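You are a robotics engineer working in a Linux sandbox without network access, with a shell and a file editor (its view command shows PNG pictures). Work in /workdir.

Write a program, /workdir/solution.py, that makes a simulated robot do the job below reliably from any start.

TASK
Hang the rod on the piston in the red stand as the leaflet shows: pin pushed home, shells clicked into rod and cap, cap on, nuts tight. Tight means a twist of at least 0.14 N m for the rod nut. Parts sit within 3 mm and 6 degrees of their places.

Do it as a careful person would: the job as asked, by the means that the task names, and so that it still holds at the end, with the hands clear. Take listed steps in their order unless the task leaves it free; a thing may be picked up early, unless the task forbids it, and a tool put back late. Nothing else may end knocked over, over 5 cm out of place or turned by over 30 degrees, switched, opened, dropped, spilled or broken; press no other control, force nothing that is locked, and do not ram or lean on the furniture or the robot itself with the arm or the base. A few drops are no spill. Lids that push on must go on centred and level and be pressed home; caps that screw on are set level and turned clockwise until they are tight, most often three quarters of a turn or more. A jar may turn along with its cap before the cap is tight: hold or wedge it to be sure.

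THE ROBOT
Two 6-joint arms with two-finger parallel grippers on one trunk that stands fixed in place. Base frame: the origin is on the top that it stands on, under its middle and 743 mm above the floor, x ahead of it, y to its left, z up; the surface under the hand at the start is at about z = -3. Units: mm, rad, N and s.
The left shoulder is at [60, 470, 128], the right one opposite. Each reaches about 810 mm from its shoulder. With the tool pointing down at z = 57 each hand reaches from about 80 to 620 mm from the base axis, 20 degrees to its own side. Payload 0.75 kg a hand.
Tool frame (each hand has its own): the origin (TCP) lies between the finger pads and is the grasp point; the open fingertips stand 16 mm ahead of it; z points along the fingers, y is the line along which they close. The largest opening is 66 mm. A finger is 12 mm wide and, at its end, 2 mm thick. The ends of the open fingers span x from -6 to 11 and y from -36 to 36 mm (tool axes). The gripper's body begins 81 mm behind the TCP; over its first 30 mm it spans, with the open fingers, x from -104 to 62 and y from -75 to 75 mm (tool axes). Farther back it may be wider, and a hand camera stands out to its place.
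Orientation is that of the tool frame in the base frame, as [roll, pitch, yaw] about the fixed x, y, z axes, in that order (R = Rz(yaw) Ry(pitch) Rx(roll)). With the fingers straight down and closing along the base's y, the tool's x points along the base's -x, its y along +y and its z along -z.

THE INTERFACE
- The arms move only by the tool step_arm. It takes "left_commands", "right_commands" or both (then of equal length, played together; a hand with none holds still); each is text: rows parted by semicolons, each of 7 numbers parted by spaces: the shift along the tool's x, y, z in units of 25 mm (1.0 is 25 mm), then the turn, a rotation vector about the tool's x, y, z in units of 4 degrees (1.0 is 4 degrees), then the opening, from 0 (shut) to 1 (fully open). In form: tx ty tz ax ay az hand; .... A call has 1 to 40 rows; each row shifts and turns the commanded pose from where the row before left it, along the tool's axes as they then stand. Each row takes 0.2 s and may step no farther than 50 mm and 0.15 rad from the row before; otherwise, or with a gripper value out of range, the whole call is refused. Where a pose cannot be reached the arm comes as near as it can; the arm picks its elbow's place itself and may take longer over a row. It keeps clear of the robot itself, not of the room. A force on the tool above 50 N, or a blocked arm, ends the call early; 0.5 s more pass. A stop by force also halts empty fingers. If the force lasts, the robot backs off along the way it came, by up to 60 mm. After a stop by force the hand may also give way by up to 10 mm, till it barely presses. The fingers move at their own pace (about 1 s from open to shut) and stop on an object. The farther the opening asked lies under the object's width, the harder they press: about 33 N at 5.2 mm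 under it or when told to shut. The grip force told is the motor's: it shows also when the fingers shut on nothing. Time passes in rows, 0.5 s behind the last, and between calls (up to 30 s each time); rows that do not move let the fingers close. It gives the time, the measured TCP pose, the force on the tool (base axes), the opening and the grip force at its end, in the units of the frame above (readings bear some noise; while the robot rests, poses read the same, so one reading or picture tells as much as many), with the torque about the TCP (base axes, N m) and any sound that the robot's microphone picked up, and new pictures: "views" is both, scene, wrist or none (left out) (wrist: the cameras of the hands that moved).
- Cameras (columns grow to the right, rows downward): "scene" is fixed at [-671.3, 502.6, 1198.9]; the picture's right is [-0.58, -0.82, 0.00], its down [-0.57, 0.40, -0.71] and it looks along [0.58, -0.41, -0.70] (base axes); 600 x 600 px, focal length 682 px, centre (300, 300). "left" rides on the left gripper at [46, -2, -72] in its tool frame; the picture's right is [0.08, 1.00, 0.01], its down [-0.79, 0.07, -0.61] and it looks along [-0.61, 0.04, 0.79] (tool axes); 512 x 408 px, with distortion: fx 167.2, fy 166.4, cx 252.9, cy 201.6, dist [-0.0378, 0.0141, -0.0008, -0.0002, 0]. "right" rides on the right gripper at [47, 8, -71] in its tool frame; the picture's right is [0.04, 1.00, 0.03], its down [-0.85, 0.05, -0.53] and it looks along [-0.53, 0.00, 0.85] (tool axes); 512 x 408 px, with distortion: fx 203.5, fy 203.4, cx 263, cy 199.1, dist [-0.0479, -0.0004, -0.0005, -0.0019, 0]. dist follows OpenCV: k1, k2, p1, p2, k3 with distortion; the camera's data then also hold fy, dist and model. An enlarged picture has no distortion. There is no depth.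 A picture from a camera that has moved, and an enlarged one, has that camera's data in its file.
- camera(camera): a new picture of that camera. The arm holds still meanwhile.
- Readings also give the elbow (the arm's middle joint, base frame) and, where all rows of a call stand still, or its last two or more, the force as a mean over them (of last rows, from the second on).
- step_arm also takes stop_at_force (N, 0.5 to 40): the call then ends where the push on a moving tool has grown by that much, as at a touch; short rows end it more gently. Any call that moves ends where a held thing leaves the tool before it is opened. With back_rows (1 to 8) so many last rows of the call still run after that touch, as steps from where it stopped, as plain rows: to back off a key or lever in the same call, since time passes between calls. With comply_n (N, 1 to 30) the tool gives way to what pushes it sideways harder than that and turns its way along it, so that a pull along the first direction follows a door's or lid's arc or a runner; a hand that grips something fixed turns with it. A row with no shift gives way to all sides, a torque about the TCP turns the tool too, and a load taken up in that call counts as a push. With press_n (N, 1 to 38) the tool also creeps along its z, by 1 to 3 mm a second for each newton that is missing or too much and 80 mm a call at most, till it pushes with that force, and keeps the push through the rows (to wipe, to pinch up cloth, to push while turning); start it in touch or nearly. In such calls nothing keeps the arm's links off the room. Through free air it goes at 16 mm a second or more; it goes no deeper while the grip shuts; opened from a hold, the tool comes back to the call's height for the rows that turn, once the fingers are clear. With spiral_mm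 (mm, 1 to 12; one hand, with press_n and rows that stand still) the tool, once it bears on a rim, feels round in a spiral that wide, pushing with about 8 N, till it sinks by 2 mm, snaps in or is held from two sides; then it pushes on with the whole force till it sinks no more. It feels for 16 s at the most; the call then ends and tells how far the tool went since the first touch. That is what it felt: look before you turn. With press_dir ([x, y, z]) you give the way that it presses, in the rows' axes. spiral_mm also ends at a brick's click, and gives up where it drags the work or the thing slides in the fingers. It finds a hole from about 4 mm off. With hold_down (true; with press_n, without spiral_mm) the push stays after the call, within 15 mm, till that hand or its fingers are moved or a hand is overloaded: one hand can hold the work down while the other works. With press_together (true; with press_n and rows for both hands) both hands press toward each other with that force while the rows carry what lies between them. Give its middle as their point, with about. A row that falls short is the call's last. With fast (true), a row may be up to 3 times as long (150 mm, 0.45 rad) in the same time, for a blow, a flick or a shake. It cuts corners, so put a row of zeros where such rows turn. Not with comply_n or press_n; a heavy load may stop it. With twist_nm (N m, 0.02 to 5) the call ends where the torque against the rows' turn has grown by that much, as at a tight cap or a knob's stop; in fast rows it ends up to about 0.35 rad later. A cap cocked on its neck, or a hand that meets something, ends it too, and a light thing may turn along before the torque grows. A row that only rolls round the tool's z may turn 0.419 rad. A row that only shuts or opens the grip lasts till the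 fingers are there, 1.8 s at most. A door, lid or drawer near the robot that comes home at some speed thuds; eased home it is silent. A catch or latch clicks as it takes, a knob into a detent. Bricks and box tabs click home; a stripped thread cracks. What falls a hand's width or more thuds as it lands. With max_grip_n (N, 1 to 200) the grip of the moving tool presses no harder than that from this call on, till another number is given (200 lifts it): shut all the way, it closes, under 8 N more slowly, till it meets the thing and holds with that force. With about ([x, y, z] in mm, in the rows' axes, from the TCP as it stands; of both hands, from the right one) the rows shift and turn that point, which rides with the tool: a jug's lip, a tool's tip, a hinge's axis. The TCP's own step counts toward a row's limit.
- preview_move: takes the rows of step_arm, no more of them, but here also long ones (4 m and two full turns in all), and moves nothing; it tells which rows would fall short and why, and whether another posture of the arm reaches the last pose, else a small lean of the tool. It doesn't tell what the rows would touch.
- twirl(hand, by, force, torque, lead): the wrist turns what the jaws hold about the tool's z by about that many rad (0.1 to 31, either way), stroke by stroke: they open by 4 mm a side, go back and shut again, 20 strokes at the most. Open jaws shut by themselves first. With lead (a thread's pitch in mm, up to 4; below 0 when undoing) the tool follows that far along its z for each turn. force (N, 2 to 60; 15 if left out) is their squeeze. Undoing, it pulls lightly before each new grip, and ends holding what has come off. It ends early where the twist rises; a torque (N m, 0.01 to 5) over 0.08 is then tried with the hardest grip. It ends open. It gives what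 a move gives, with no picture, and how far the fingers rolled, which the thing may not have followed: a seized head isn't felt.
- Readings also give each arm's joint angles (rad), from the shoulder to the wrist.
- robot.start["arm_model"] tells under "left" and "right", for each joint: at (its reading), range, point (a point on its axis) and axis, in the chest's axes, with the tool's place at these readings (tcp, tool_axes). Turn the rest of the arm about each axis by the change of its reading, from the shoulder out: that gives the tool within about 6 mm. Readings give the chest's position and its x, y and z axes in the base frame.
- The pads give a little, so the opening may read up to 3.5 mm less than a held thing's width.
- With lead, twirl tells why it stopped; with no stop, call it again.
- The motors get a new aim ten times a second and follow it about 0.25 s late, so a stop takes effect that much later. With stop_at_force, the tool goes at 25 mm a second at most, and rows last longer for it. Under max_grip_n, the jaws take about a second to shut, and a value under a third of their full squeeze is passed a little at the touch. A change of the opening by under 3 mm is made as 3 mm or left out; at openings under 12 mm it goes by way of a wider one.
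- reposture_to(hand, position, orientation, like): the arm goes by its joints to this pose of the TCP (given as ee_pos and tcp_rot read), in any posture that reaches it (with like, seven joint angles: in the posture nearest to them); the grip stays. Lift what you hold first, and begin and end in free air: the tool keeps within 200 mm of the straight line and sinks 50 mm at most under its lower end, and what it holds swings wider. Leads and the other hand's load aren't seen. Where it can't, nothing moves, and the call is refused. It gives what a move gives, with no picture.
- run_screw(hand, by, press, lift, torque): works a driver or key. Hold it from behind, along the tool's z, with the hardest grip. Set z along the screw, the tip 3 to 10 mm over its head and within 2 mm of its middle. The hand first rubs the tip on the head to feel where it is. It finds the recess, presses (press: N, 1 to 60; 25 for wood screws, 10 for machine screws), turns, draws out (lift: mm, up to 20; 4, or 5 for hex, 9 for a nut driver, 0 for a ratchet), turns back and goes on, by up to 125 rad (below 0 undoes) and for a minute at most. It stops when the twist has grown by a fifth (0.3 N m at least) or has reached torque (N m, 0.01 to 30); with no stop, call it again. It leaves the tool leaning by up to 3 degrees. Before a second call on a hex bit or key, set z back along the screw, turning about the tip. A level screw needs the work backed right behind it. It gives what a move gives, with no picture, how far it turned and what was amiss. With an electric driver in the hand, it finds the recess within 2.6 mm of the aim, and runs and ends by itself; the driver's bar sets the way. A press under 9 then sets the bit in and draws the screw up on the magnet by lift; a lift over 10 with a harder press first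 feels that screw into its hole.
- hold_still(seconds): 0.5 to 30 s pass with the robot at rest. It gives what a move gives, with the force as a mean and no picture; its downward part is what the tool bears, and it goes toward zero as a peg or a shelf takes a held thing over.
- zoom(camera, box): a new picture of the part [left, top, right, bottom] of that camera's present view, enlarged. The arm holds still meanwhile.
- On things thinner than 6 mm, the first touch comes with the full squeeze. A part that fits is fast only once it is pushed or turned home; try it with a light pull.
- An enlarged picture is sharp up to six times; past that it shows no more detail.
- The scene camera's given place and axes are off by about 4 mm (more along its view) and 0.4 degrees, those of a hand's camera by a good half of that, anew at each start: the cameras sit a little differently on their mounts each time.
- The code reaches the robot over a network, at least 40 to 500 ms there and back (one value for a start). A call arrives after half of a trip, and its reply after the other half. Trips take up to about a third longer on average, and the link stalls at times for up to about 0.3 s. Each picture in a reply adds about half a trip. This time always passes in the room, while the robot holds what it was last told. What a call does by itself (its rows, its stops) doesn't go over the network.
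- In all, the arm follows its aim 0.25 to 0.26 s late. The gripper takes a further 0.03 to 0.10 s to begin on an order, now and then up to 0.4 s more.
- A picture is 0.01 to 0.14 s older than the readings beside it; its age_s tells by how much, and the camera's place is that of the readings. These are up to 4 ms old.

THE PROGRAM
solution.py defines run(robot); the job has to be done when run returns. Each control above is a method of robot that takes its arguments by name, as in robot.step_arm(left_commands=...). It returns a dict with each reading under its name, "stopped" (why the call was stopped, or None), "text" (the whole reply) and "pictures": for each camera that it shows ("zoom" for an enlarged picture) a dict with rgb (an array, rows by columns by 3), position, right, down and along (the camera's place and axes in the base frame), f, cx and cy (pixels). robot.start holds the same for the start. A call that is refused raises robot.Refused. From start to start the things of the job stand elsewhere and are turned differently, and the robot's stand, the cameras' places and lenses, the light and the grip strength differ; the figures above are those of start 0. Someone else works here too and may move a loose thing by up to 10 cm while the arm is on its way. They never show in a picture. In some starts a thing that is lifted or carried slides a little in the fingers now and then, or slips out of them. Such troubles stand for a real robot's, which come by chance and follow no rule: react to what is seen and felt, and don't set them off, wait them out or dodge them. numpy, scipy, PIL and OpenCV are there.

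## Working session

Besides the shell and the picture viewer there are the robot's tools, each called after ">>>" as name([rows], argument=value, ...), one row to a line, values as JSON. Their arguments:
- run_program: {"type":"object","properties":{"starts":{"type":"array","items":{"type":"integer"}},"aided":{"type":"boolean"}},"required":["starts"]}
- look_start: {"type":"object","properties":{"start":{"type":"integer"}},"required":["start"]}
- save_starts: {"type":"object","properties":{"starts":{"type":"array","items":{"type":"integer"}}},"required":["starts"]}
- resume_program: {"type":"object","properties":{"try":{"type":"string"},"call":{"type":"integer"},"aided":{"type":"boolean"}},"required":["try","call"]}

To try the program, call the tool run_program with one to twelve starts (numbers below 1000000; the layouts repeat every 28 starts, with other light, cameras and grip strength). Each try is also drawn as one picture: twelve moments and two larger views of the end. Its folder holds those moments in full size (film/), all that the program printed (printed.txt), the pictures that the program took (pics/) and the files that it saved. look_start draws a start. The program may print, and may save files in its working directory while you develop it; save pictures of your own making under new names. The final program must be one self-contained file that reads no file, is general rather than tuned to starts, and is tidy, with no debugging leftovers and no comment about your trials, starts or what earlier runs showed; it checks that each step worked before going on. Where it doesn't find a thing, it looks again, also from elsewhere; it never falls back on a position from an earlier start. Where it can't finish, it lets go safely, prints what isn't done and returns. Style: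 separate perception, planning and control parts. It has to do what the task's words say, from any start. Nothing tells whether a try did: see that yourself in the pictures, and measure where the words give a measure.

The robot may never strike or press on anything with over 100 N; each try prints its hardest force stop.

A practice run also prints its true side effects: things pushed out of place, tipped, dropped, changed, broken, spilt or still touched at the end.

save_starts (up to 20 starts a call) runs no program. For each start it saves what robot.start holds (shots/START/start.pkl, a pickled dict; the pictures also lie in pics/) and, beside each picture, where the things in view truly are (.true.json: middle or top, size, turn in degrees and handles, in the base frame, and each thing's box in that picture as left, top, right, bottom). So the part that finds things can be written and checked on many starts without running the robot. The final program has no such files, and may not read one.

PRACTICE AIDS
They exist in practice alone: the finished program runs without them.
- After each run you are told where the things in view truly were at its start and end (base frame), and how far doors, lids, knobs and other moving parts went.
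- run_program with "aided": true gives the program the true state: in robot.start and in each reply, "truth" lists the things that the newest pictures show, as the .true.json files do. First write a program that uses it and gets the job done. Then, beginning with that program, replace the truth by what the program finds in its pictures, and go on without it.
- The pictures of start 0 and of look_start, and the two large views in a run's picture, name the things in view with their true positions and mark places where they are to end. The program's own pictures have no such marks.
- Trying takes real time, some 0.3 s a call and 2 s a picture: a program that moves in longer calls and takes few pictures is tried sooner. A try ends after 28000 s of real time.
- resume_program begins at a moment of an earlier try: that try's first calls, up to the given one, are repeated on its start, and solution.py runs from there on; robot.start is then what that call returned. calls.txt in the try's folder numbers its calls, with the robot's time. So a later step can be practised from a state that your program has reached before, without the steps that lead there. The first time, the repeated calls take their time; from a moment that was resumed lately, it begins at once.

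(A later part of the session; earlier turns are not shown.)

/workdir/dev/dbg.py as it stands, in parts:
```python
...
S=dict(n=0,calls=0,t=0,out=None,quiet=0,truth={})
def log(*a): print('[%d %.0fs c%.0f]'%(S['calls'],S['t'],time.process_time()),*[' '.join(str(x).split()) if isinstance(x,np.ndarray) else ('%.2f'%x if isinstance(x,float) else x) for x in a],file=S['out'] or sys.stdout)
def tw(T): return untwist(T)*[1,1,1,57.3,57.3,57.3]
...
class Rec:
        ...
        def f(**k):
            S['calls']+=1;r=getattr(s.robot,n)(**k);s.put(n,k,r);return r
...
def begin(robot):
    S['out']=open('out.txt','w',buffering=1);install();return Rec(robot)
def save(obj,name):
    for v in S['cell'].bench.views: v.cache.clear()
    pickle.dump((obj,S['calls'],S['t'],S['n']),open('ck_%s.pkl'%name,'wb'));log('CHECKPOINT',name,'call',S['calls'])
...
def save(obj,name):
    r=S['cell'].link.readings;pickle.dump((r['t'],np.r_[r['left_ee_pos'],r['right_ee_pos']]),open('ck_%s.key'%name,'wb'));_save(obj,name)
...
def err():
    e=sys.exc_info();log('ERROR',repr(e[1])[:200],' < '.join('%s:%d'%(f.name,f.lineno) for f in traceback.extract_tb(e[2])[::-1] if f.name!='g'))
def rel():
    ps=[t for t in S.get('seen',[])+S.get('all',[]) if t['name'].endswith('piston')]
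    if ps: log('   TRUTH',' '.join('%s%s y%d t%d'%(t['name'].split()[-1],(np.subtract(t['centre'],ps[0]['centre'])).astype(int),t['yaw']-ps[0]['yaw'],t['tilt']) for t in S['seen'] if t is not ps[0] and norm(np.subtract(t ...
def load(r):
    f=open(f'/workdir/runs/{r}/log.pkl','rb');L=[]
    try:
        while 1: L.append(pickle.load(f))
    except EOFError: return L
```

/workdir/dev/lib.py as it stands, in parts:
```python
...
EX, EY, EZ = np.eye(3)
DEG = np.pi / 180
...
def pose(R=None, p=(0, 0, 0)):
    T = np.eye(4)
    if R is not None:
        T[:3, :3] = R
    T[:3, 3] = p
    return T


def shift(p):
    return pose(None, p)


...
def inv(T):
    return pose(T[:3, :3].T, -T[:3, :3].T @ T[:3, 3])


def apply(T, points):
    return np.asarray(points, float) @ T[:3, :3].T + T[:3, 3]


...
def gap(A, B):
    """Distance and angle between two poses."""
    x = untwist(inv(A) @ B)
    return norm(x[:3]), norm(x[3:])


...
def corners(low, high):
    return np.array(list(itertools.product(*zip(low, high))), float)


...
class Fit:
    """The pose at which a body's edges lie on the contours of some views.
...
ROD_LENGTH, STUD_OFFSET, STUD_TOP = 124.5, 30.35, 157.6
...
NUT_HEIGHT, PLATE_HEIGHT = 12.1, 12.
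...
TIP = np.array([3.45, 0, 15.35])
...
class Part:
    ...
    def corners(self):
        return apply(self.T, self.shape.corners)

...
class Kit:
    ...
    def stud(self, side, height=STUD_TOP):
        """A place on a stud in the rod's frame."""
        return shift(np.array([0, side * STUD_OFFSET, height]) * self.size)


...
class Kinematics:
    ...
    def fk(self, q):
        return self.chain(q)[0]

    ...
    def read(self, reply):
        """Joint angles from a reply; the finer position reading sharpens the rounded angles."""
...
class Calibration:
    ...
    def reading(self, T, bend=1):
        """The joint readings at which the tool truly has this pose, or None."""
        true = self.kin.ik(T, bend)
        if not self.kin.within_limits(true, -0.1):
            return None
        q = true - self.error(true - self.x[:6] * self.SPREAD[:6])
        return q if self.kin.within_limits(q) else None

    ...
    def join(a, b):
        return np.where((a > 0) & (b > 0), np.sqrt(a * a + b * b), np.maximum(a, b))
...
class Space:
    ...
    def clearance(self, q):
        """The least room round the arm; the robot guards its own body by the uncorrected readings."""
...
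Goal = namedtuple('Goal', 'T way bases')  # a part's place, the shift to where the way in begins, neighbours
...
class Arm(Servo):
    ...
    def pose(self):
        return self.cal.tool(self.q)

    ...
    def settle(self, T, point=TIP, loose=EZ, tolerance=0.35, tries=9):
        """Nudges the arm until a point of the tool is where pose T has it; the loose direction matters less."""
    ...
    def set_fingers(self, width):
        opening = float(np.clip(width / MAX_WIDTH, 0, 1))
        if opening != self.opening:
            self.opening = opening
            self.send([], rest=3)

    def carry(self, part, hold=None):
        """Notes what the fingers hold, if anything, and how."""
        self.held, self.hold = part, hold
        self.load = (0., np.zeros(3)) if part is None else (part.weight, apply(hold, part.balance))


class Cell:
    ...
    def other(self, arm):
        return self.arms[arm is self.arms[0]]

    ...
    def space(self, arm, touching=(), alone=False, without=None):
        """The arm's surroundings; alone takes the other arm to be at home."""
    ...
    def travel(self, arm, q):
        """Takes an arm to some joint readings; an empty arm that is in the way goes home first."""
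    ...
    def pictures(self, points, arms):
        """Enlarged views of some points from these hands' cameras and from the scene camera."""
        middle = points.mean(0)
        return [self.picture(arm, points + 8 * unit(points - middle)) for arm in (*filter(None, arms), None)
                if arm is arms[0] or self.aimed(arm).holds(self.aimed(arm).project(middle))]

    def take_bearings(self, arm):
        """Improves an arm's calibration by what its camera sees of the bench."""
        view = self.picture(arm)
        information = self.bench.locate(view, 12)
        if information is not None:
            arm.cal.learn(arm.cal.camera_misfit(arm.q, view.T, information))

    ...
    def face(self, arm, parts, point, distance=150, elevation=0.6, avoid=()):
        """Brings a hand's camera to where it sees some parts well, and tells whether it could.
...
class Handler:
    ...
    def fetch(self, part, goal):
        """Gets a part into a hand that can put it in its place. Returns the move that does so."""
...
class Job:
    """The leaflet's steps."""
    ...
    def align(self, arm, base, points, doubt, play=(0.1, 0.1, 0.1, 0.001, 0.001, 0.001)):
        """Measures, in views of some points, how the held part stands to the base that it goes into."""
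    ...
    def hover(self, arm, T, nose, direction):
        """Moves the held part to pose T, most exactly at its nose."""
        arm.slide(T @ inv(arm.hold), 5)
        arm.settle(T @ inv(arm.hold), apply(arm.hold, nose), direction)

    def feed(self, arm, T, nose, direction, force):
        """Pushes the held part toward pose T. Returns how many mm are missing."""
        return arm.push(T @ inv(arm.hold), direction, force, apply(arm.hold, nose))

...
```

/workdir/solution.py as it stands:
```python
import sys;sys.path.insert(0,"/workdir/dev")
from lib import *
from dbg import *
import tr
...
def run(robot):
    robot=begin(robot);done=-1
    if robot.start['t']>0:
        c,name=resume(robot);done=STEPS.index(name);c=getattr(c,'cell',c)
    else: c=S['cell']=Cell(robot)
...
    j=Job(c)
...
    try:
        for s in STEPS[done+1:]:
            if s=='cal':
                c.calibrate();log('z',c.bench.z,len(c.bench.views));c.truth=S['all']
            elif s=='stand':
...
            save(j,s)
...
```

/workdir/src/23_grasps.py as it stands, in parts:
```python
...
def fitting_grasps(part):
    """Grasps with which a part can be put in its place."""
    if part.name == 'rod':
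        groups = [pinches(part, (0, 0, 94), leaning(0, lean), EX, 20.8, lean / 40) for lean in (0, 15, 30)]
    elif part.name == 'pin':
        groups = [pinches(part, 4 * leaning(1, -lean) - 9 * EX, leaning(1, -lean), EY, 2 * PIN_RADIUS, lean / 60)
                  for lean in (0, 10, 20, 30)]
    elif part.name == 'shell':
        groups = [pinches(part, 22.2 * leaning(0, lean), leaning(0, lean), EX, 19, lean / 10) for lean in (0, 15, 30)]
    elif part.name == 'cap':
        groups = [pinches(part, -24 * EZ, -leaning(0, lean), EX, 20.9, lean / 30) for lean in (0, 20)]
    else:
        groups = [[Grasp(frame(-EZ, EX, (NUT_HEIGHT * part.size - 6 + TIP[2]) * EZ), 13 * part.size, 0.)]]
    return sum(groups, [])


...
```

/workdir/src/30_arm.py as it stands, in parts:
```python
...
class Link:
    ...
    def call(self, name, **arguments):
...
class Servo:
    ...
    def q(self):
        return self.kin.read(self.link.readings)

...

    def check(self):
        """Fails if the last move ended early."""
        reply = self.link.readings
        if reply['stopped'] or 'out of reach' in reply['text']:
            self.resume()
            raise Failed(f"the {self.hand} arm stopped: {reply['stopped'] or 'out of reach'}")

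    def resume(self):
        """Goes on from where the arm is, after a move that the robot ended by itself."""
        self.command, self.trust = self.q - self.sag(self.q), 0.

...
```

```bash
cd /workdir && cat src/33_handling.py src/34_job.py; cat dev/e5.py dev/dbg.py dev/tr.py dev/build.sh dev/o.sh dev/tl.py
```

```text
class Handler:
    """Picks parts up, passes them from hand to hand and lets them go."""

    def __init__(self, cell):
        self.cell, self.planner = cell, Planner(cell)

    def sight(self, arm, part, spread, helper=None):
        """Measures a part's pose as this hand sees it."""
        fit = Fit(part.shape, self.cell.pictures(part.corners(), [arm, helper]), part.T, spread, 0.6)
        if fit.score < 0.2:
            raise Failed(f'the {part.name} is not where it was')
        return fit.seen_by(0)

    def close_on(self, arm, part, T, grasp):
        """Shuts the fingers on a part at pose T."""
        arm.slide(backed(T @ grasp.T, 4), 6)
        arm.settle(backed(T @ grasp.T, 3), tolerance=0.7)
        arm.push(T @ grasp.T, (T @ grasp.T)[:3, 2], 2.)
        arm.set_fingers(0)
        if not -4.5 < arm.width - grasp.width < 2:
            raise Failed(f'the fingers did not close on the {part.name}')
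        off = untwist(shift(-TIP) @ inv(arm.pose()) @ T @ grasp.T @ shift(TIP)) * [1, 0, 1, 0, 1, 0]
        return shift(TIP) @ twist(off) @ shift(-TIP) @ inv(grasp.T)

    def pick(self, part, move):
        arm, grasp = move.arm, move.grasp
        self.cell.travel(arm, move.q)
        arm.set_fingers(grasp.width + 2 * Planner.GAP)
        self.cell.take_bearings(arm)
        part.T = self.sight(arm, part, part.lying_spread(3, 0.06))
        arm.slide(backed(part.T @ grasp.T, 32))
        part.T = self.sight(arm, part, part.lying_spread(1, 0.02))
        arm.carry(part, self.close_on(arm, part, part.T, grasp))
        arm.slide(shift(45 * EZ) @ arm.pose(), 6)

    def hand_over(self, part, give, receive):
        giver, taker = give.arm, receive.arm
        self.cell.travel(giver, give.q)
        taker.set_fingers(receive.grasp.width + 2 * Planner.GAP)
        self.cell.travel(taker, receive.q)
        for arm in (giver, taker):
            self.cell.take_bearings(arm)
        T = self.sight(taker, part, np.repeat([3, 0.06], 3), giver)
        giver.carry(part, inv(giver.pose()) @ T)
        taker.slide(backed(T @ receive.grasp.T, 25))
        T = self.sight(taker, part, np.repeat([1, 0.02], 3), giver)
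        taker.carry(part, self.close_on(taker, part, T, receive.grasp))
        self.let_go(giver, Planner.STANDOFF)

    def let_go(self, arm, distance=35):
        """Opens the fingers a little and draws them back."""
        arm.held.T = arm.pose() @ arm.hold
        arm.carry(None)
        arm.relax()
        arm.set_fingers(arm.width + 2 * Planner.GAP)
        arm.slide(backed(arm.pose(), distance), 6)

    def fetch(self, part, goal):
        """Gets a part into a hand that can put it in its place. Returns the move that does so."""
        plan = self.planner.direct(part, fitting_grasps(part), goal) or self.planner.passed(part, goal)
        if not plan:
            raise Failed(f'no hand can bring the {part.name} to its place')
        self.pick(part, plan[0])
        if len(plan) > 2:
            self.hand_over(part, *plan[1:3])
        return plan[-1]
class Job:
    """The leaflet's steps."""

    def __init__(self, cell):
        self.cell, self.kit, self.hands = cell, cell.kit, Handler(cell)

    def measure_stand(self):
        """Finds the stand's exact pose and the kit's size from three sides."""
        cell, stand, views = self.cell, self.kit.stand, []
        for arm in cell.arms:
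            if cell.face(arm, [stand], stand.middle(), 220, 0.8):
                views += cell.pictures(stand.corners(), [arm])[:1 if views else 2]
        for doubt in (3, 0.5):
            fit = Fit(stand.shape, views, stand.T, doubt * np.array([1, 1, 0.5, 0.001, 0.001, 0.01, 0.005]), 0.5)
            if fit.score < 0.2:
                raise Failed('the stand cannot be made out')
            stand.T = fit.T @ shift(stand.shape.middle * (1 - fit.size))
            self.kit.resize(self.kit.size * fit.size)

    def present(self, part, goal, point):
        """Brings a part to where its way in begins, with the other hand looking on at a point."""
        move = self.hands.fetch(part, goal)
        self.cell.travel(move.arm, move.q)
        self.cell.take_bearings(move.arm)
        helper = self.cell.other(move.arm)
        self.cell.face(helper, [part, goal.bases[0]], point, avoid=[move.T @ move.grasp.T])
        return move.arm, move.T

    def align(self, arm, base, points, doubt, play=(0.1, 0.1, 0.1, 0.001, 0.001, 0.001)):
        """Measures, in views of some points, how the held part stands to the base that it goes into."""
        part = arm.held
        views = self.cell.pictures(points, [arm, self.cell.other(arm)])
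        ground = Fit(base.shape, views, base.T, play, 1., pivot=(0, 0, 0))
        held = Fit(part.shape, ground.views, part.T, np.repeat([doubt, doubt / 40], 3), 0.15, apply(inv(arm.hold), TIP))
        if min(ground.score, held.score) < 0.2:
            raise Failed(f'the {part.name} cannot be seen at the {base.name}')
        base.T = ground.T
        arm.carry(part, inv(arm.pose()) @ held.T)

    def hover(self, arm, T, nose, direction):
        """Moves the held part to pose T, most exactly at its nose."""
        arm.slide(T @ inv(arm.hold), 5)
        arm.settle(T @ inv(arm.hold), apply(arm.hold, nose), direction)

    def feed(self, arm, T, nose, direction, force):
        """Pushes the held part toward pose T. Returns how many mm are missing."""
        return arm.push(T @ inv(arm.hold), direction, force, apply(arm.hold, nose))

    def hang_rod(self):
        kit, k = self.kit, self.kit.size
        rod, bore, nose = kit.rod, kit.bore(), np.zeros(3)
        goal = Goal(bore, 95 * k * EZ, [kit.stand])
        arm, T = self.present(rod, goal, apply(bore, 50 * EZ))
        self.align(arm, kit.stand, apply(bore, corners((-40, -60, 0), (40, 60, 230))), 2)
        self.hover(arm, shift(84 * k * EZ) @ T, nose, -EZ)
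        self.feed(arm, shift(35 * k * EZ) @ T, nose, -EZ, 4)
        self.align(arm, kit.stand, apply(bore, corners((-35, -40, 0), (35, 40, 160))), 1)
        self.hover(arm, shift(33 * k * EZ) @ T, nose, -EZ)
        missing = self.feed(arm, shift(-2 * EZ) @ T, nose, -EZ, 8)
        self.align(arm, kit.stand, apply(bore, corners((-35, -40, -10), (35, 40, 150))), 1)
        self.hands.let_go(arm, 90)
        Fit(rod.shape, self.cell.pictures(rod.corners(), self.cell.arms), rod.T, np.repeat([1, 0.03], 3), 0.5, nose)

    def start_pin(self):
        kit, k = self.kit, self.kit.size
        pin, bore = kit.pin, kit.bore()
        inward, travel = bore[:3, 0], (BOSS_FACE + PIN_HALF - 31) * k
        arm, T = self.present(pin, Goal(bore @ shift(-31 * k * EX), -(travel + 4) * inward, [kit.stand, kit.rod]), apply(bore, -40 * EX))
        nose, scene = PIN_HALF * k * T[:3, :3].T @ inward, apply(bore, corners((-100, -30, -25), (10, 30, 25)))
        self.align(arm, kit.stand, scene, 2)
        self.hover(arm, shift(-(travel + 2) * inward) @ T, nose, inward)
        self.align(arm, kit.stand, scene, 0.7)
        missing = self.feed(arm, T, nose, inward, 12)
        self.align(arm, kit.stand, scene, 0.7)
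        self.hands.let_go(arm)

    def drive_pin(self):
        kit, k = self.kit, self.kit.size
        pin, bore = kit.pin, kit.bore()
        inward = bore[:3, 0]
        poses = [(abs(lean - 45) / 20 + abs(roll) / 100, bore @ shift(-PIN_HALF * k * EX) @ turn(0, roll * DEG)
                  @ frame(leaning(1, -lean), side * EY, -6.5 * k * EZ) @ shift(-TIP + 5 * side * EX))
                 for roll in range(-75, 76, 15) for side in (1, -1) for lean in np.array([22, 30, 40, 50]) + 5 * side]
        way = -(5 - apply(inv(bore), pin.T[:3, 3])[0]) * inward
        move, = self.hands.planner.poke(poses, way, 0, [pin, kit.stand])
        arm = move.arm
        arm.set_fingers(0)
        self.cell.travel(arm, move.q)
        self.cell.take_bearings(arm)
        arm.slide(shift(way) @ move.T, 5)
        arm.settle(shift(way) @ move.T, loose=inward)
        arm.push(shift(2 * inward) @ move.T, inward, 9)
        Fit(pin.shape, self.cell.pictures(apply(bore, pin.shape.corners * 1.5), self.cell.arms), bore, [3, 0.2, 0.2, 0.001, 0.001, 0.001], 0.5)
        arm.relax()
        arm.slide(backed(shift(-10 * inward) @ arm.pose(), 30))
        pin.T = bore

    def set_shell(self, shell, base, seat, height):
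        k = self.kit.size
        up, nose = EZ, -SHELL_RADIUS * k * EZ
        goal = Goal(base.T @ seat, height * up, [base])
        arm, T = self.present(shell, goal, (base.T @ seat)[:3, 3])
        place = inv(base.T) @ T
        play = (0.3, 0.3, 0.2, 0.01, 0.01, 0.01)
        self.align(arm, base, apply(T, corners((-15, -40, -35), (15, 40, height))), 2, play if base is self.kit.rod else (3, 3, 1, .01, .01, .04))
        self.hover(arm, shift(22 * up) @ base.T @ place, nose, up)
        scene = apply(T, corners((-15, -40, -35), (15, 40, 33)))
        self.align(arm, base, scene, 0.7, play)
        self.hover(arm, shift(12 * up) @ base.T @ place, nose, up)
        missing = self.feed(arm, base.T @ place, nose, -up, 4)
        self.hands.let_go(arm, 70)
        shell.T = Fit(shell.shape, self.cell.pictures(scene, self.cell.arms), base.T @ place, np.repeat([1, 0.03], 3), 0.5).T

    def press_shell(self, shell, base, seat):
        k, T = self.kit.size, base.T @ seat
        poses = [(abs(lean) / 10, T @ frame(leaning(0, lean), side * EX, leaning(0, lean) * 20.1 * k) @ shift(-TIP))
                 for side in (1, -1) for lean in (0, 10, -10)]
        move, = self.hands.planner.poke(poses, 30 * EZ, 6, [shell, base])
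        arm = move.arm
        arm.set_fingers(6)
        self.cell.travel(arm, move.q)
        arm.slide(shift(5 * EZ) @ move.T, 5)
        arm.settle(shift(5 * EZ) @ move.T)
        clicks = self.cell.link.clicks
        arm.push(shift(-5 * EZ) @ move.T, -EZ, 34, done=lambda: self.cell.link.clicks > clicks)
        arm.relax()
        arm.slide(backed(arm.pose(), 60))
        scene = apply(T, corners((-15, -40, -35), (15, 40, 33)))
        ground = Fit(base.shape, self.cell.pictures(scene, self.cell.arms), base.T, np.repeat([0.5, 0.02], 3), 1.)
        shell.T = Fit(shell.shape, ground.views, ground.T @ seat, np.repeat([1, 0.03], 3), 0.15).T
        base.T = ground.T

    def rod_shell(self):
        self.set_shell(self.kit.shells[0], self.kit.rod, self.kit.big_end(), 62)

    def rod_press(self):
        self.press_shell(self.kit.shells[0], self.kit.rod, self.kit.big_end())

    def cap_shell(self):
        self.set_shell(self.kit.shells[1], self.kit.cap, np.eye(4), 40)

    def cap_press(self):
        self.press_shell(self.kit.shells[1], self.kit.cap, np.eye(4))
        self.kit.shells[1].T = None

    def put_cap(self):
        kit, k = self.kit, self.kit.size
        cap, rod, nose = kit.cap, kit.rod, np.zeros(3)
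        studs = (STUD_TOP - ROD_LENGTH) * k
        goal = Goal(rod.T @ kit.big_end() @ turn(0, np.pi), (studs + 10) * EZ, [rod, kit.shells[0]])
        arm, T = self.present(cap, goal, goal.T[:3, 3] + studs * EZ)
        place = inv(rod.T) @ T
        play = (0.3, 0.3, 0.2, 0.01, 0.01, 0.01)
        scene = apply(rod.T @ kit.big_end(), corners((-15, -42, -25), (15, 42, 70)))
        self.align(arm, rod, scene, 2, play)
        self.hover(arm, shift((studs + 3) * EZ) @ rod.T @ place, nose, EZ)
        self.align(arm, rod, scene, 0.7, play)
        self.hover(arm, shift((studs + 2) * EZ) @ rod.T @ place, nose, EZ)
        missing = self.feed(arm, shift(-2 * EZ) @ rod.T @ place, nose, -EZ, 10)
        self.align(arm, rod, scene, 0.7, play)
        self.hands.let_go(arm, 50)

    def set_nut(self):
        kit, k, side = self.kit, self.kit.size, -1
        nut, rod, nose = kit.nuts[0], kit.rod, np.zeros(3)
        side = -np.sign(rod.T[1, 1])
        goal = Goal(rod.T @ kit.stud(side, STUD_TOP - 8), 16 * EZ, [rod, kit.cap])
        arm, T = self.present(nut, goal, goal.T[:3, 3])
        place = inv(rod.T) @ T
        play = (0.3, 0.3, 0.2, 0.01, 0.01, 0.01)
        scene = apply(goal.T, corners((-25, -25, -35), (25, 25, 32)))
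        self.align(arm, rod, scene, 1.5, play)
        self.hover(arm, shift(11 * EZ) @ rod.T @ place, nose, EZ)
        self.align(arm, rod, scene, 0.6, play)
        self.hover(arm, shift(10 * EZ) @ rod.T @ place, nose, EZ)
        self.feed(arm, rod.T @ place, nose, -EZ, 4)
        self.align(arm, rod, scene, 0.6, play)

    def try_twirl(self):
        arm = next(a for a in self.cell.arms if a.held)
        for _ in range(6):
            self.cell.link.call('twirl', hand=arm.hand, by=12., force=15., torque=0.25, lead=1.25)
            self.cell.pictures(arm.held.corners(), [self.cell.other(arm)])
from dbg import *
import tr
STEPS=['cal','stand','hang_rod','start_pin','drive_pin','rod_shell','rod_press','cap_shell','cap_press','put_cap','set_nut','try_twirl']
def run(robot):
    robot=begin(robot);done=-1
    if robot.start['t']>0:
        c,name=resume(robot);done=STEPS.index(name);c=getattr(c,'cell',c)
    else: c=S['cell']=Cell(robot)
    if not hasattr(c,'foot'): c.foot=np.eye(4);c.find_mast();c.link.clicks=0;c.kit.pin.twins=Kit().pin.twins;[setattr(a,'shunned',[]) for a in c.arms]
    j=Job(c)
    wrap_(Job,'align',lambda j,r,n,a,b,*x,**k:(log('align',a.held.name,'in',b.name,tw(inv(b.T)@a.pose()@a.hold),'w',a.width),))
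    try:
        for s in STEPS[done+1:]:
            if s=='cal':
                c.calibrate();log('z',c.bench.z,len(c.bench.views));c.truth=S['all']
            elif s=='stand':
                tr.set_truth(c,c.truth,c.foot[:3,3]);T=c.kit.stand.T;j.measure_stand();log('stand',tw(inv(T)@c.kit.stand.T),c.kit.size)
            else: getattr(j,s)();rel()
            save(j,s)
    except Exception: err()
"""development hooks: logs, overlays, checkpoints"""
import sys,os,time,pickle,glob,functools,traceback
import lib
from lib import *
np.set_printoptions(precision=2,suppress=True,linewidth=200)
S=dict(n=0,calls=0,t=0,out=None,quiet=0,truth={})
def log(*a): print('[%d %.0fs c%.0f]'%(S['calls'],S['t'],time.process_time()),*[' '.join(str(x).split()) if isinstance(x,np.ndarray) else ('%.2f'%x if isinstance(x,float) else x) for x in a],file=S['out'] or sys.stdout)
def tw(T): return untwist(T)*[1,1,1,57.3,57.3,57.3]
def overlay(f,s=1.):
    ims=[]
    for e in f.searches:
        v=f.views[e.index];im=cv2.resize((255*(v.rgb/255.)**.7).astype(np.uint8),None,fx=s,fy=s,interpolation=cv2.INTER_CUBIC)
        for (u,w),n,o in zip((e.uv+.5)*s-.5,e.normals,getattr(e,'found',e.length*0)/np.maximum(e.length,1e-3)):
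            cv2.line(im,(int((u-1.5*n[1])*16),int((w+1.5*n[0])*16)),(int((u+1.5*n[1])*16),int((w-1.5*n[0])*16)),(0,255,0) if o>.4 else (255,0,255),1,cv2.LINE_AA,4)
        ims.append(im)
    ims+=[v.rgb for i,v in enumerate(f.views) if i not in [e.index for e in f.searches]]
    return np.hstack([cv2.resize(i,(i.shape[1]*410//i.shape[0],410),interpolation=cv2.INTER_AREA) for i in ims[:4]])
class Rec:
    def __init__(s,robot): s.robot=robot;s.start=robot.start;s.Refused=robot.Refused;s.f=open('log.pkl','wb');s.put('start',{},robot.start)
    def __getstate__(s): return {}
    def __setstate__(s,d): pass
    def put(s,n,k,r):
        pickle.dump((n,S['calls'],k,{a:b for a,b in r.items() if a!='pictures'}),s.f);s.f.flush();S['t']=r.get('t',S['t'])
        if r.get('pictures') and r.get('truth'): S['seen']=r['truth'];A=S.setdefault('all',[]);A+=[t for t in r['truth'] if not any(t['name']==o['name'] and norm(np.subtract(t['centre'],o['centre']))<5 for o in A)]
        x=[l for l in r['text'].split('\n') if not l.startswith(('left_','right_','chest','t:','picture','saved')) and 'joints allow' not in l and l.strip()]
        if x and n not in('start','zoom','camera'): log('  >>',n,' | '.join(x)[:300])
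    def __getattr__(s,n):
        def f(**k):
            S['calls']+=1;r=getattr(s.robot,n)(**k);s.put(n,k,r);return r
        return f
def wrap_(cls,name,after):
    f=getattr(cls,name)
    @functools.wraps(f)
    def g(self,*a,**k):
        c=S['calls'];r=f(self,*a,**k);after(self,r,S['calls']-c,*a,**k);return r
    setattr(cls,name,g)
def fit_after(f,r,n,*a,**k):
    if S['quiet']: return
    S['n']+=1;who=sys._getframe(2).f_code.co_name;c=S.get('cell');nm=[p.name for p in ([c.kit.stand,*c.kit.loose,*c.furniture] if c else []) if p.shape is f.shape]
    log('fit%d'%S['n'],who,*nm,'sc',float(f.score),[e.count for e in f.searches],f.x[:6]*[1,1,1,57.3,57.3,57.3],'sl',np.array([norm(f.slides[e.index])*e.pixel for e in f.searches]),*(['k',float(f.size)] if abs(f.size-1)>1e-3 else []))
    if S['out'] and f.views: cv2.imwrite('fit%03d.jpg'%S['n'],overlay(f)[...,::-1])
def install():
    wrap_(Fit,'__init__',fit_after)
    wrap_(Arm,'settle',lambda a,r,n,T,point=TIP,*x,**k:log('settle',a.hand,n,'err',apply(a.pose(),point)-apply(T,point),'deg',gap(a.pose(),T)[1]*57.3))
    wrap_(Arm,'push',lambda a,r,n,T,d,f,point=TIP,*x,**k:log('push',a.hand,n,'missing',float(r),'err',apply(a.pose(),point)-apply(T,point),'deg',gap(a.pose(),T)[1]*57.3,'F',a.link.readings[a.hand+'_wrist_force']))
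    wrap_(Calibration,'learn',lambda c,r,n,m:r or log('cal rejected',c.kin.hand,m(c.x)))
    wrap_(Cell,'travel',lambda c,r,n,a,q:n and log('travel',a.hand,a.q,a.pose()[:3,3].round()))
def begin(robot):
    S['out']=open('out.txt','w',buffering=1);install();return Rec(robot)
def save(obj,name):
    for v in S['cell'].bench.views: v.cache.clear()
    pickle.dump((obj,S['calls'],S['t'],S['n']),open('ck_%s.pkl'%name,'wb'));log('CHECKPOINT',name,'call',S['calls'])
def resume(robot):
    """loads the checkpoint that was saved at this moment of an earlier try"""
    for f in sorted(glob.glob('/workdir/runs/*/ck_*.key'),reverse=True):
        t,p=pickle.load(open(f,'rb'))
        if abs(t-robot.start['t'])<3 and norm(p-np.r_[robot.start['left_ee_pos'],robot.start['right_ee_pos']])<3:
            obj,S['calls'],S['t'],S['n']=pickle.load(open(f[:-3]+'pkl','rb'));c=S['cell']=getattr(obj,'cell',obj)
            log('resumed',f,t-robot.start['t']);c.link.robot=robot;c.link.readings={**c.link.readings,**robot.start};return obj,f.split('ck_')[-1][:-4]
    raise RuntimeError('no checkpoint')
_save=save
def save(obj,name):
    r=S['cell'].link.readings;pickle.dump((r['t'],np.r_[r['left_ee_pos'],r['right_ee_pos']]),open('ck_%s.key'%name,'wb'));_save(obj,name)
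def truth(*names):
    for t in S.get('seen',[]):
        if t['name'].split()[-1] in names: log('   TRUTH',t['name'],t['centre'],t['yaw'],t['tilt'],t['foot_top_z'])
def err():
    e=sys.exc_info();log('ERROR',repr(e[1])[:200],' < '.join('%s:%d'%(f.name,f.lineno) for f in traceback.extract_tb(e[2])[::-1] if f.name!='g'))
def rel():
    ps=[t for t in S.get('seen',[])+S.get('all',[]) if t['name'].endswith('piston')]
    if ps: log('   TRUTH',' '.join('%s%s y%d t%d'%(t['name'].split()[-1],(np.subtract(t['centre'],ps[0]['centre'])).astype(int),t['yaw']-ps[0]['yaw'],t['tilt']) for t in S['seen'] if t is not ps[0] and norm(np.subtract(t['centre'],ps[0]['centre'])[:2])<70))
def load(r):
    f=open(f'/workdir/runs/{r}/log.pkl','rb');L=[]
    try:
        while 1: L.append(pickle.load(f))
    except EOFError: return L
"""truth -> poses (development only)"""
from lib import *
import json,pickle
def truth_pose(t,k,z=None):
    n=t['name'].split()[-1];c=np.array(t['centre']);y=t['yaw']*DEG;f=t['foot_top_z'][0]
    if n=='piston': return pose(rot(2,y+np.pi),[*c[:2],f-12*k])
    if n=='rod': return pose(rot(2,y+np.pi),c)@turn(1,np.pi/2)@shift([0,0,-72*k])
    if n=='pin': return pose(rot(2,y+np.pi/2),c)
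    if n=='cap': return pose(rot(2,y),[*c[:2],t['foot_top_z'][1]])
    if n=='shell' and t['tilt']<45: return pose(rot(2,y),[*c[:2],f+22.8*k])
    if n=='shell': return pose(rot(2,y),c)@turn(1,np.pi/2)@shift([0,0,11.4*k])
    if n=='nut': return pose(rot(2,y),[*c[:2],f])
    if n=='leaflet': return pose(rot(2,y+np.pi/2),[*c[:2],f])@shift([-t['size'][1]/2,0,0])
def all_truth(n):
    out=[]
    for cam in ('scene','left','right'):
        d=json.load(open(f'/workdir/shots/{n}/pics/000_{cam}.true.json'));d=d if isinstance(d,list) else d['things']
        out+=[t for t in d if not any(t['centre']==o['centre'] for o in out)]
    return out
def set_truth(c,truth,dx=(0,0,0)):
    k=[t for t in truth if t['name'].endswith('rod')][0]['size'][2]/171
    kit=c.kit;kit.resize(k);sh=list(kit.shells);nu=list(kit.nuts);c.furniture=[]
    for t in truth:
        n=t['name'].split()[-1]
        if n=='leaflet': p=Part('leaflet',leaflet_solids());p.resize(t['size'][0]/412);c.furniture.append(p)
        elif n=='chart': continue
        else: p=sh.pop(0) if n=='shell' else nu.pop(0) if n=='nut' else getattr(kit,n.replace('piston','stand'))
        p.T=shift(dx)@truth_pose(t,k)
def fake(n):
    class R: start=pickle.load(open(f'/workdir/shots/{n}/start.pkl','rb'))
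    c=Cell(R);set_truth(c,all_truth(n));c.bench.z=c.furniture[0].T[2,3]
    if c.kit.stand.T is None: c.kit.stand.T=shift([165,0,c.bench.z])
    return c
#!/bin/bash
# usage: build.sh [experiment.py]  -> dev/lib.py (all of src) and solution.py (lib + optional experiment)
cd /workdir; python3 - "$@" <<'P'
import glob,sys
t='\n\n\n'.join(open(f).read().strip('\n') for f in sorted(glob.glob('src/*.py')))+'\n'
open('dev/lib.py','w').write(t)
if len(sys.argv)>1: t='import sys;sys.path.insert(0,"/workdir/dev")\nfrom lib import *\n'+''.join(open(f).read() for f in sys.argv[1:])
open('solution.py','w').write(t)
P
#!/bin/bash
# o.sh RUN [from-pattern] : compact log
for d in /workdir/runs/$1*; do echo "== $(basename $d)"; sed -n "/${2:-.}/,\$p" $d/out.txt | grep -v -E "${3:-travel|find_finger}" | cut -c1-${4:-170}; done
"""tl.py RUN ck hand from to : tip path and force"""
from dbg import *
r,ck,h,a0,a1=sys.argv[1:6]
c=pickle.load(open(glob.glob(f'/workdir/runs/*{r[3:]}/ck_{ck}.pkl')[-1] if not os.path.exists(f'/workdir/runs/{r}/ck_{ck}.pkl') else f'/workdir/runs/{r}/ck_{ck}.pkl','rb'))[0].cell;a=c.arms[h=='r']
for n,i,k,x in load(r):
    if int(a0)<=i<=int(a1) and a.hand+'_joint angles' in x and n not in('zoom','camera'):
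        print(i,n[:4],apply(inv(c.kit.stand.T)@a.cal.tool(a.kin.read(x)),TIP).round(1),*x[a.hand+'_wrist_force'],'|',x[a.hand+'_wrist_torque'][2],x[a.hand+'_width'],[v for kk,v in x.items() if 'sound' in kk or 'hear' in kk] or '')
```

```bash
cd /workdir && ls runs | tail -12; ls runs/021_start10 runs/021_start10/pics | head -70; dev/o.sh 021
```

```text
012_start4
012_start9
014_start10
014_start15
014_start4
015_start10
016_start10
017_start10
018_start10
019_start10
020_start10
021_start10
runs/021_start10:
calls.txt
ck_set_nut.key
ck_set_nut.pkl
ck_try_twirl.key
ck_try_twirl.pkl
film
film.png
fit067.jpg
fit068.jpg
fit069.jpg
fit070.jpg
fit071.jpg
fit072.jpg
fit073.jpg
fit074.jpg
log.pkl
out.txt
pics
printed.txt
solution.py

runs/021_start10/pics:
540_right.json
540_right.png
541_zoom.json
541_zoom.png
542_zoom.json
542_zoom.png
544_zoom.json
544_zoom.png
545_zoom.json
545_zoom.png
553_right.json
553_right.png
557_left.json
557_left.png
558_zoom.json
558_zoom.png
559_zoom.json
559_zoom.png
560_zoom.json
560_zoom.png
565_zoom.json
565_zoom.png
566_zoom.json
566_zoom.png
567_zoom.json
567_zoom.png
577_zoom.json
577_zoom.png
578_zoom.json
578_zoom.png
579_zoom.json
579_zoom.png
582_zoom.json
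582_zoom.png
583_zoom.json
583_zoom.png
585_zoom.json
585_zoom.png
586_zoom.json
586_zoom.png
588_zoom.json
588_zoom.png
589_zoom.json
589_zoom.png
591_zoom.json
591_zoom.png
592_zoom.json
== 021_start10
[485 838s c1] resumed /workdir/runs/020_start10/ck_put_cap.key 0.00
[490 847s c1] fit67 sight nut sc 0.44 [222, 180] [-1.86 2.46 0.22 -0.06 0.4 0.52] sl [0.33 0.3 ]
[493 851s c1] fit68 sight nut sc 0.42 [204, 180] [0.49 0.06 0.15 0.05 0.13 0.16] sl [0.25 0.19]
[494 854s c1] settle right 0 err [-0.02 -0.13 0.68] deg 0.16
[496 856s c1] push right 2 missing -0.14 err [ 1.36 1.08 -0.13] deg 0.21 F [-0.1, 0.3, 2.1]
[507 883s c3] fit69 align rod sc 0.47 [50, 207, 293] [ 0.26 -0.02 0.05 0.08 0.12 -0.07] sl [0.46 1.49 0.23]
[507 883s c3] fit70 align nut sc 0.37 [165, 144, 116] [ 0.18 -0.16 0.11 -0.02 -1.05 0.41] sl [0.03 0.07 0.11]
[507 883s c3] align nut in rod [ -1.01 -30.18 162.51 -0.75 -0.75 -119.67] w 11.50
[511 890s c4] settle right 3 err [0.07 0.29 0.41] deg 0.10
[514 890s c4] fit71 align rod sc 0.48 [39, 200, 276] [ 0.17 -0.06 0.1 0.06 -0.01 0.04] sl [1.19 1.22 0.23]
[514 890s c4] fit72 align nut sc 0.38 [165, 142, 117] [ 0.21 0.18 -0.62 0.17 -0.26 0.04] sl [0.07 0.06 0.13]
[514 890s c4] align nut in rod [ -0.04 -29.4 156.56 -0.31 -0.48 -120. ] w 11.50
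[516 894s c4] settle right 1 err [-0.22 0.05 0.46] deg 0.03
[523 904s c4] push right 7 missing 4.61 err [ 0.53 -1.28 4.61] deg 0.35 F [1.5, 0.9, 9.4]
[526 904s c4] fit73 align rod sc 0.51 [38, 172, 242] [ 0.12 0.08 -0.07 0.46 0.01 0.33] sl [0.54 1.2 0.3 ]
[526 904s c4] fit74 align nut sc 0.36 [164, 144, 122] [-0.12 -0.18 0.91 0.14 -0.59 -0.03] sl [0.03 0.09 0.03]
[526 904s c4] align nut in rod [ -0.01 -29.64 151.66 -0.45 -0.84 -120.2 ] w 11.50
[526 904s c4]    TRUTH rod[ 0  0 73] y180 t0 cap[  1  -1 139] y0 t180 shell[  0  -1 112] y0 t0 shell[  1  -1 135] y0 t180 nut[  3 -30 159] y60 t0
[526 904s c4] CHECKPOINT set_nut call 526
[527 957s c4]   >> twirl stopped: the force on the tool changed by as much as was asked; the commanded pose is now the measured one | fingers rolled: 2.985 | strokes: 3
[530 963s c4]   >> twirl fingers rolled: 0.0 | strokes: 0 | stopped: the jaws are shut, and hold nothing
[533 967s c5]   >> twirl fingers rolled: 0.0 | strokes: 0 | stopped: the jaws are shut, and hold nothing
[536 970s c5]   >> twirl fingers rolled: 0.0 | strokes: 0 | stopped: the jaws are shut, and hold nothing
[539 973s c5]   >> twirl fingers rolled: 0.0 | strokes: 0 | stopped: the jaws are shut, and hold nothing
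[542 976s c5]   >> twirl fingers rolled: 0.0 | strokes: 0 | stopped: the jaws are shut, and hold nothing
[544 976s c5]    TRUTH rod[ 1  0 73] y180 t0 cap[  1  -1 139] y0 t180 shell[  1  -1 112] y0 t0 shell[  1  -1 135] y0 t180 nut[  3 -30 158] y250 t0
[544 976s c5] CHECKPOINT try_twirl call 544
```

View /workdir/start0/pics/000_scene.png

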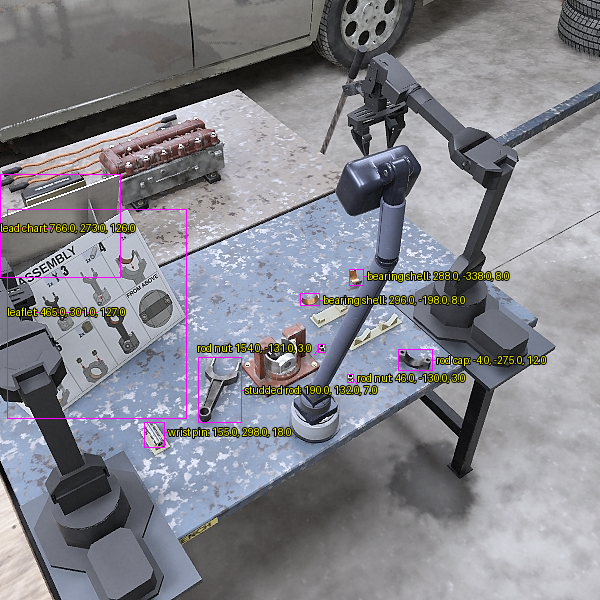

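View /workdir/runs/021_start10/fit074.jpg

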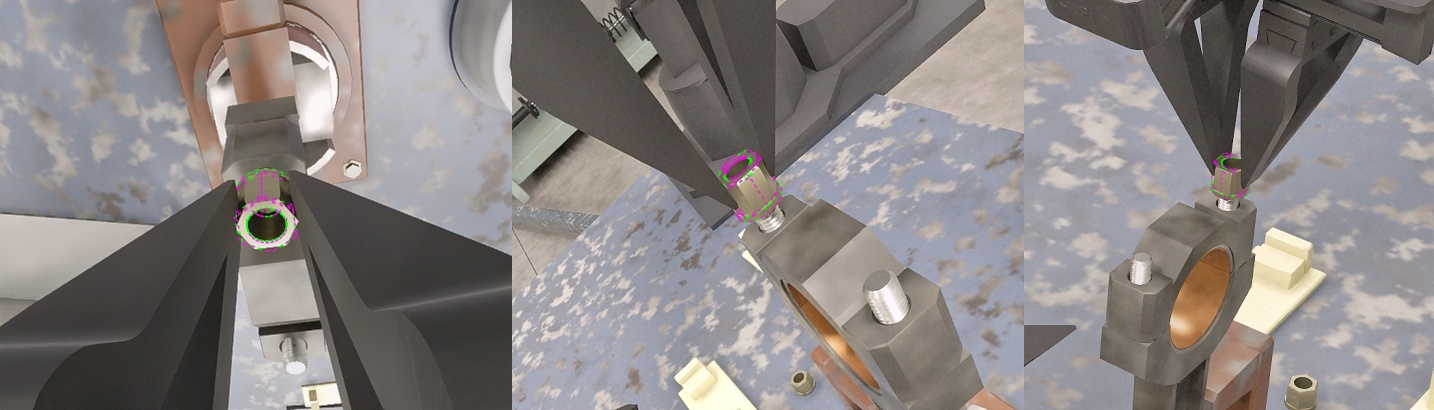

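```bash
cd /workdir/dev && python3 tl.py 021_start10 set_nut r 508 530; python3 - <<'E'
from dbg import *
L=load('021_start10')
for n,i,k,x in L:
    if i==527: print(x['text'])
print(L[-1][3].keys())
for t in L[-1][3]['truth']: print(t)
E
```

```text
508 step [  0.2 -33.4 200.8] 2.7 10.9 2.4 | 0.09 11.5 
509 step [  0.3 -32.9 200.7] -0.2 -4.6 -2.1 | 0.05 11.5 
510 step [  0.5 -32.  203.2] 0.3 1.2 -3.9 | -0.01 11.5 
511 step [  0.1 -32.1 202.3] 0.0 1.7 2.3 | -0.05 11.5 
515 step [  0.  -31.6 200.1] 1.4 8.5 1.7 | -0.05 11.5 
516 step [ -0.1 -32.3 202. ] 3.0 9.9 1.7 | -0.05 11.5 
517 step [  0.3 -33.2 199.3] 2.0 10.4 2.7 | 0.06 11.5 
518 step [  0.6 -33.2 197.3] -0.1 0.7 1.6 | -0.04 11.5 
519 step [  0.5 -33.6 196.3] 1.2 5.6 10.4 | 0.07 11.5 
520 step [  0.6 -33.4 196.2] 1.3 3.5 11.1 | 0.06 11.5 
521 step [  0.5 -33.6 196.2] 0.3 -1.6 6.2 | 0.03 11.5 
522 step [  0.5 -33.7 196.1] 0.4 0.4 9.8 | 0.07 11.5 
523 step [  0.5 -33.7 196.1] 1.5 0.9 9.4 | 0.06 11.5 
527 twir [  0.6 -27.5 225.3] -1.0 -2.8 -3.0 | -0.02 66.0 
530 twir [  0.3 -28.2 222.9] 1.7 4.6 0.4 | 0.05 0.0 
t: 957.3
left_ee_pos: [178.7, 94.5, 187.1]
left_tcp_rot: [-2.32, -0.848, -2.801]
left_wrist_force: [-1.0, 0.3, 1.4]
left_wrist_torque: [0.08, -0.03, 0.08]
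left_width: 66.0
left_finger_force: 0.1
left_joint angles: [0.885, -0.173, 0.0, 2.293, 1.417, 0.829, 0.658]
left_elbow: [65.0, 464.0, 433.9]
right_ee_pos: [161.4, -18.3, 238.9]
right_tcp_rot: [-3.04, 0.03, 1.487]
right_wrist_force: [-1.0, -2.8, -3.0]
right_wrist_torque: [0.08, -0.06, -0.02]
right_width: 66.0
right_finger_force: 0.1
right_joint angles: [1.309, 0.426, 0.0, 0.941, 0.098, 1.82, 2.986]
right_elbow: [106.1, -297.9, 377.1]
chest position: [-0.1, 0.1, 128.0]
chest axes: [[1.0, 0.0, 0.0], [0.0, 1.0, 0.0], [0.0, 0.0, 1.0]]
stopped: the force on the tool changed by as much as was asked; the commanded pose is now the measured one
fingers rolled: 2.985
strokes: 3
dict_keys(['stopped', 'text', '6.00 times; it has an f, cx and cy of its own', 'truth'])
{'name': 'studded rod', 'centre': [159.0, 24.0, 106.0], 'size': [21.0, 74.0, 166.0], 'yaw': 4.0, 'tilt': 0, 'foot_top_z': [22.0, 189.0]}
{'name': 'rod cap', 'centre': [159.0, 23.0, 172.0], 'size': [21.0, 74.0, 30.0], 'yaw': -176.0, 'tilt': 180, 'foot_top_z': [156.0, 187.0]}
{'name': 'bearing shell', 'centre': [159.0, 23.0, 145.0], 'size': [18.0, 44.0, 22.0], 'yaw': -176.0, 'tilt': 0, 'foot_top_z': [134.0, 156.0]}
{'name': 'bearing shell', 'centre': [159.0, 23.0, 168.0], 'size': [18.0, 44.0, 22.0], 'yaw': -176.0, 'tilt': 180, 'foot_top_z': [157.0, 179.0]}
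{'name': 'rod nut', 'centre': [161.0, -6.0, 191.0], 'size': [13.0, 15.0, 12.0], 'yaw': 74.0, 'tilt': 0, 'foot_top_z': [186.0, 197.0]}
{'name': 'rod nut', 'centre': [188.0, -123.0, 1.0], 'size': [13.0, 15.0, 12.0], 'yaw': -65.0, 'tilt': 0, 'foot_top_z': [-5.0, 7.0]}
{'name': 'bare piston', 'centre': [158.0, 24.0, 33.0], 'size': [74.0, 74.0, 52.0], 'yaw': -176.0, 'tilt': 0, 'foot_top_z': [7.0, 59.0]}
{'name': 'leaflet', 'centre': [358.0, 322.0, 133.0], 'size': [435.0, 199.0, 275.0], 'yaw': -100.0, 'tilt': 0, 'foot_top_z': [-5.0, 270.0]}
```

```bash
cd /workdir && python3 - <<'E'
import re
def sub(f,a,b):
    s=open(f).read();assert a in s,(f,a);open(f,'w').write(s.replace(a,b))
sub('src/23_grasps.py',"(NUT_HEIGHT * part.size - 6 + TIP[2]) * EZ","(4.5 * part.size + TIP[2]) * EZ")
sub('src/30_arm.py','''    def check(self):''','''    def roll(self, angle, pace=0.4, **options):
        """Turns the last joint alone, by pace rad a row. Tells whether it got all the way."""
        count = int(abs(angle) / pace) + 1
        rows = [f'0 0 0 0 0 {step / (4 * DEG):.5f} {self.opening:.5f}' for step in [angle / count] * count + [0]]
        stopped = self.link.call('step_arm', **{self.hand + '_commands': '; '.join(rows)}, **options)['stopped']
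        self.command = self.command + np.eye(6)[5] * angle
        if stopped:
            self.resume()
        return not stopped

    def check(self):''')
E
cat > dev/e7.py <<'E'
from dbg import *
def st(a,tag):
    r=a.link.readings;T=a.pose();c=S['cell']
    log(tag,'q6',float(a.q[5]),'lag',float(a.command[5]-a.q[5])*100,'tz',float(np.dot(r[a.hand+'_wrist_torque'],a.kin.fk(a.q)[:3,2])),'F',r[a.hand+'_wrist_force'],'w',a.width,r[a.hand+'_finger_force'],apply(inv(c.kit.rod.T)@T,[0,0,TIP[2]]))
def run(robot):
    robot=begin(robot);j,name=resume(robot);c=j.cell;j=Job(c);kit=c.kit;k=kit.size
    try:
        nut,rod,nose=kit.nuts[0],kit.rod,np.zeros(3);side=-np.sign(rod.T[1,1])
        goal=Goal(rod.T@kit.stud(side,STUD_TOP-8),16*EZ,[rod,kit.cap])
        arm=j.hands.fetch(nut,goal).arm
        g=fitting_grasps(nut)[0]
        qs=sorted([q for q in (arm.cal.reading(shift(goal.way)@goal.T@t@g.T) for t in nut.twins) if q is not None],key=lambda q:q[5])
        sp=c.space(arm,[rod,kit.cap],alone=True);log([(round(q[5],2),round(sp.clearance(q))) for q in qs])
        c.travel(arm,qs[0]);c.take_bearings(arm)
        T=min((goal.T@t for t in nut.twins),key=lambda T:gap(T,arm.pose()@arm.hold)[1])
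        c.face(c.other(arm),[nut,rod],goal.T[:3,3],avoid=[goal.T@t@g.T for t in nut.twins])
        place=inv(rod.T)@T;play=(0.3,0.3,0.2,0.01,0.01,0.01);scene=apply(goal.T,corners((-25,-25,-35),(25,25,32)))
        j.align(arm,rod,scene,1.5,play);j.hover(arm,shift(11*EZ)@rod.T@place,nose,EZ)
        j.align(arm,rod,scene,0.6,play);j.hover(arm,shift(10*EZ)@rod.T@place,nose,EZ);log('hold',tw(arm.hold))
        j.feed(arm,rod.T@place,nose,-EZ,3);st(arm,'fed');save(j,'fed')
        def look():
            v=c.pictures(scene,[arm,c.other(arm)]);f=Fit(rod.shape,v,rod.T,play,1.,pivot=(0,0,0));rod.T=f.T
            nut.T=Fit(nut.shape,f.views,nut.T,[.5,.5,1,.01,.01,.1],.15).T;log('nut',tw(inv(rod.T)@nut.T)/[k,k,k,1,1,1]);rel()
        for i in range(9):
            ok=True
            for part in range(2):
                ok=ok and arm.roll(150*DEG,0.25,twist_nm=0.2);st(arm,'rolled')
            nut.T=arm.pose()@arm.hold;hold=arm.hold;arm.carry(None)
            if not ok: break
            arm.set_fingers(21);st(arm,'open');look()
            arm.roll(-300*DEG);st(arm,'back')
            T=min((nut.T@t@g.T for t in nut.twins),key=lambda T:gap(T,arm.pose())[1])
            arm.settle(T,[0,0,TIP[2]],tolerance=0.8)
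            arm.set_fingers(10);arm.carry(nut,inv(arm.pose())@nut.T);st(arm,'shut')
        look();save(j,'run')
    except Exception: err()
E
dev/build.sh dev/e7.py
```

```text
(no output)
```

>>> resume_program(try="020_start10", call=485, aided=true)

```text
start 10: the program ran to its end; ended at 1025 s after 110 calls; force stops 0; side effects: wj rod nut0 is still touched; picture: runs/022_start10/film.png
truly, at the start (base frame, mm): studded rod middle [47.0, 214.0, 6.0], turned -172.0 degrees; wrist pin middle [115.0, 341.0, 17.0], turned -84.0 degrees; rod cap middle [399.0, -263.0, 10.0], turned 169.0 degrees; bearing shell middle [296.0, -94.0, 6.0], turned 97.0 degrees; bearing shell middle [305.0, -28.0, 6.0], turned 140.0 degrees; rod nut middle [262.0, -267.0, 1.0], turned 164.0 degrees; rod nut middle [188.0, -123.0, 1.0], turned -65.0 degrees; leaflet middle [358.0, 322.0, 133.0], turned -100.0 degrees; bare piston middle [158.0, 24.0, 33.0], turned -174.0 degrees
truly, at the end (base frame, mm): studded rod middle [161.0, 24.0, 106.0], turned -2.0 degrees; wrist pin middle [159.0, 24.0, 36.0], turned 84.0 degrees; rod cap middle [164.0, 24.0, 172.0], turned 179.0 degrees; bearing shell middle [163.0, 24.0, 146.0], turned 178.0 degrees; bearing shell middle [164.0, 24.0, 168.0], turned 178.0 degrees; rod nut middle [164.0, -5.0, 186.0], turned -164.0 degrees; rod nut middle [188.0, -123.0, 1.0], turned -65.0 degrees; bare piston middle [159.0, 24.0, 33.0], turned 178.0 degrees; leaflet middle [358.0, 322.0, 133.0], turned -100.0 degrees
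```

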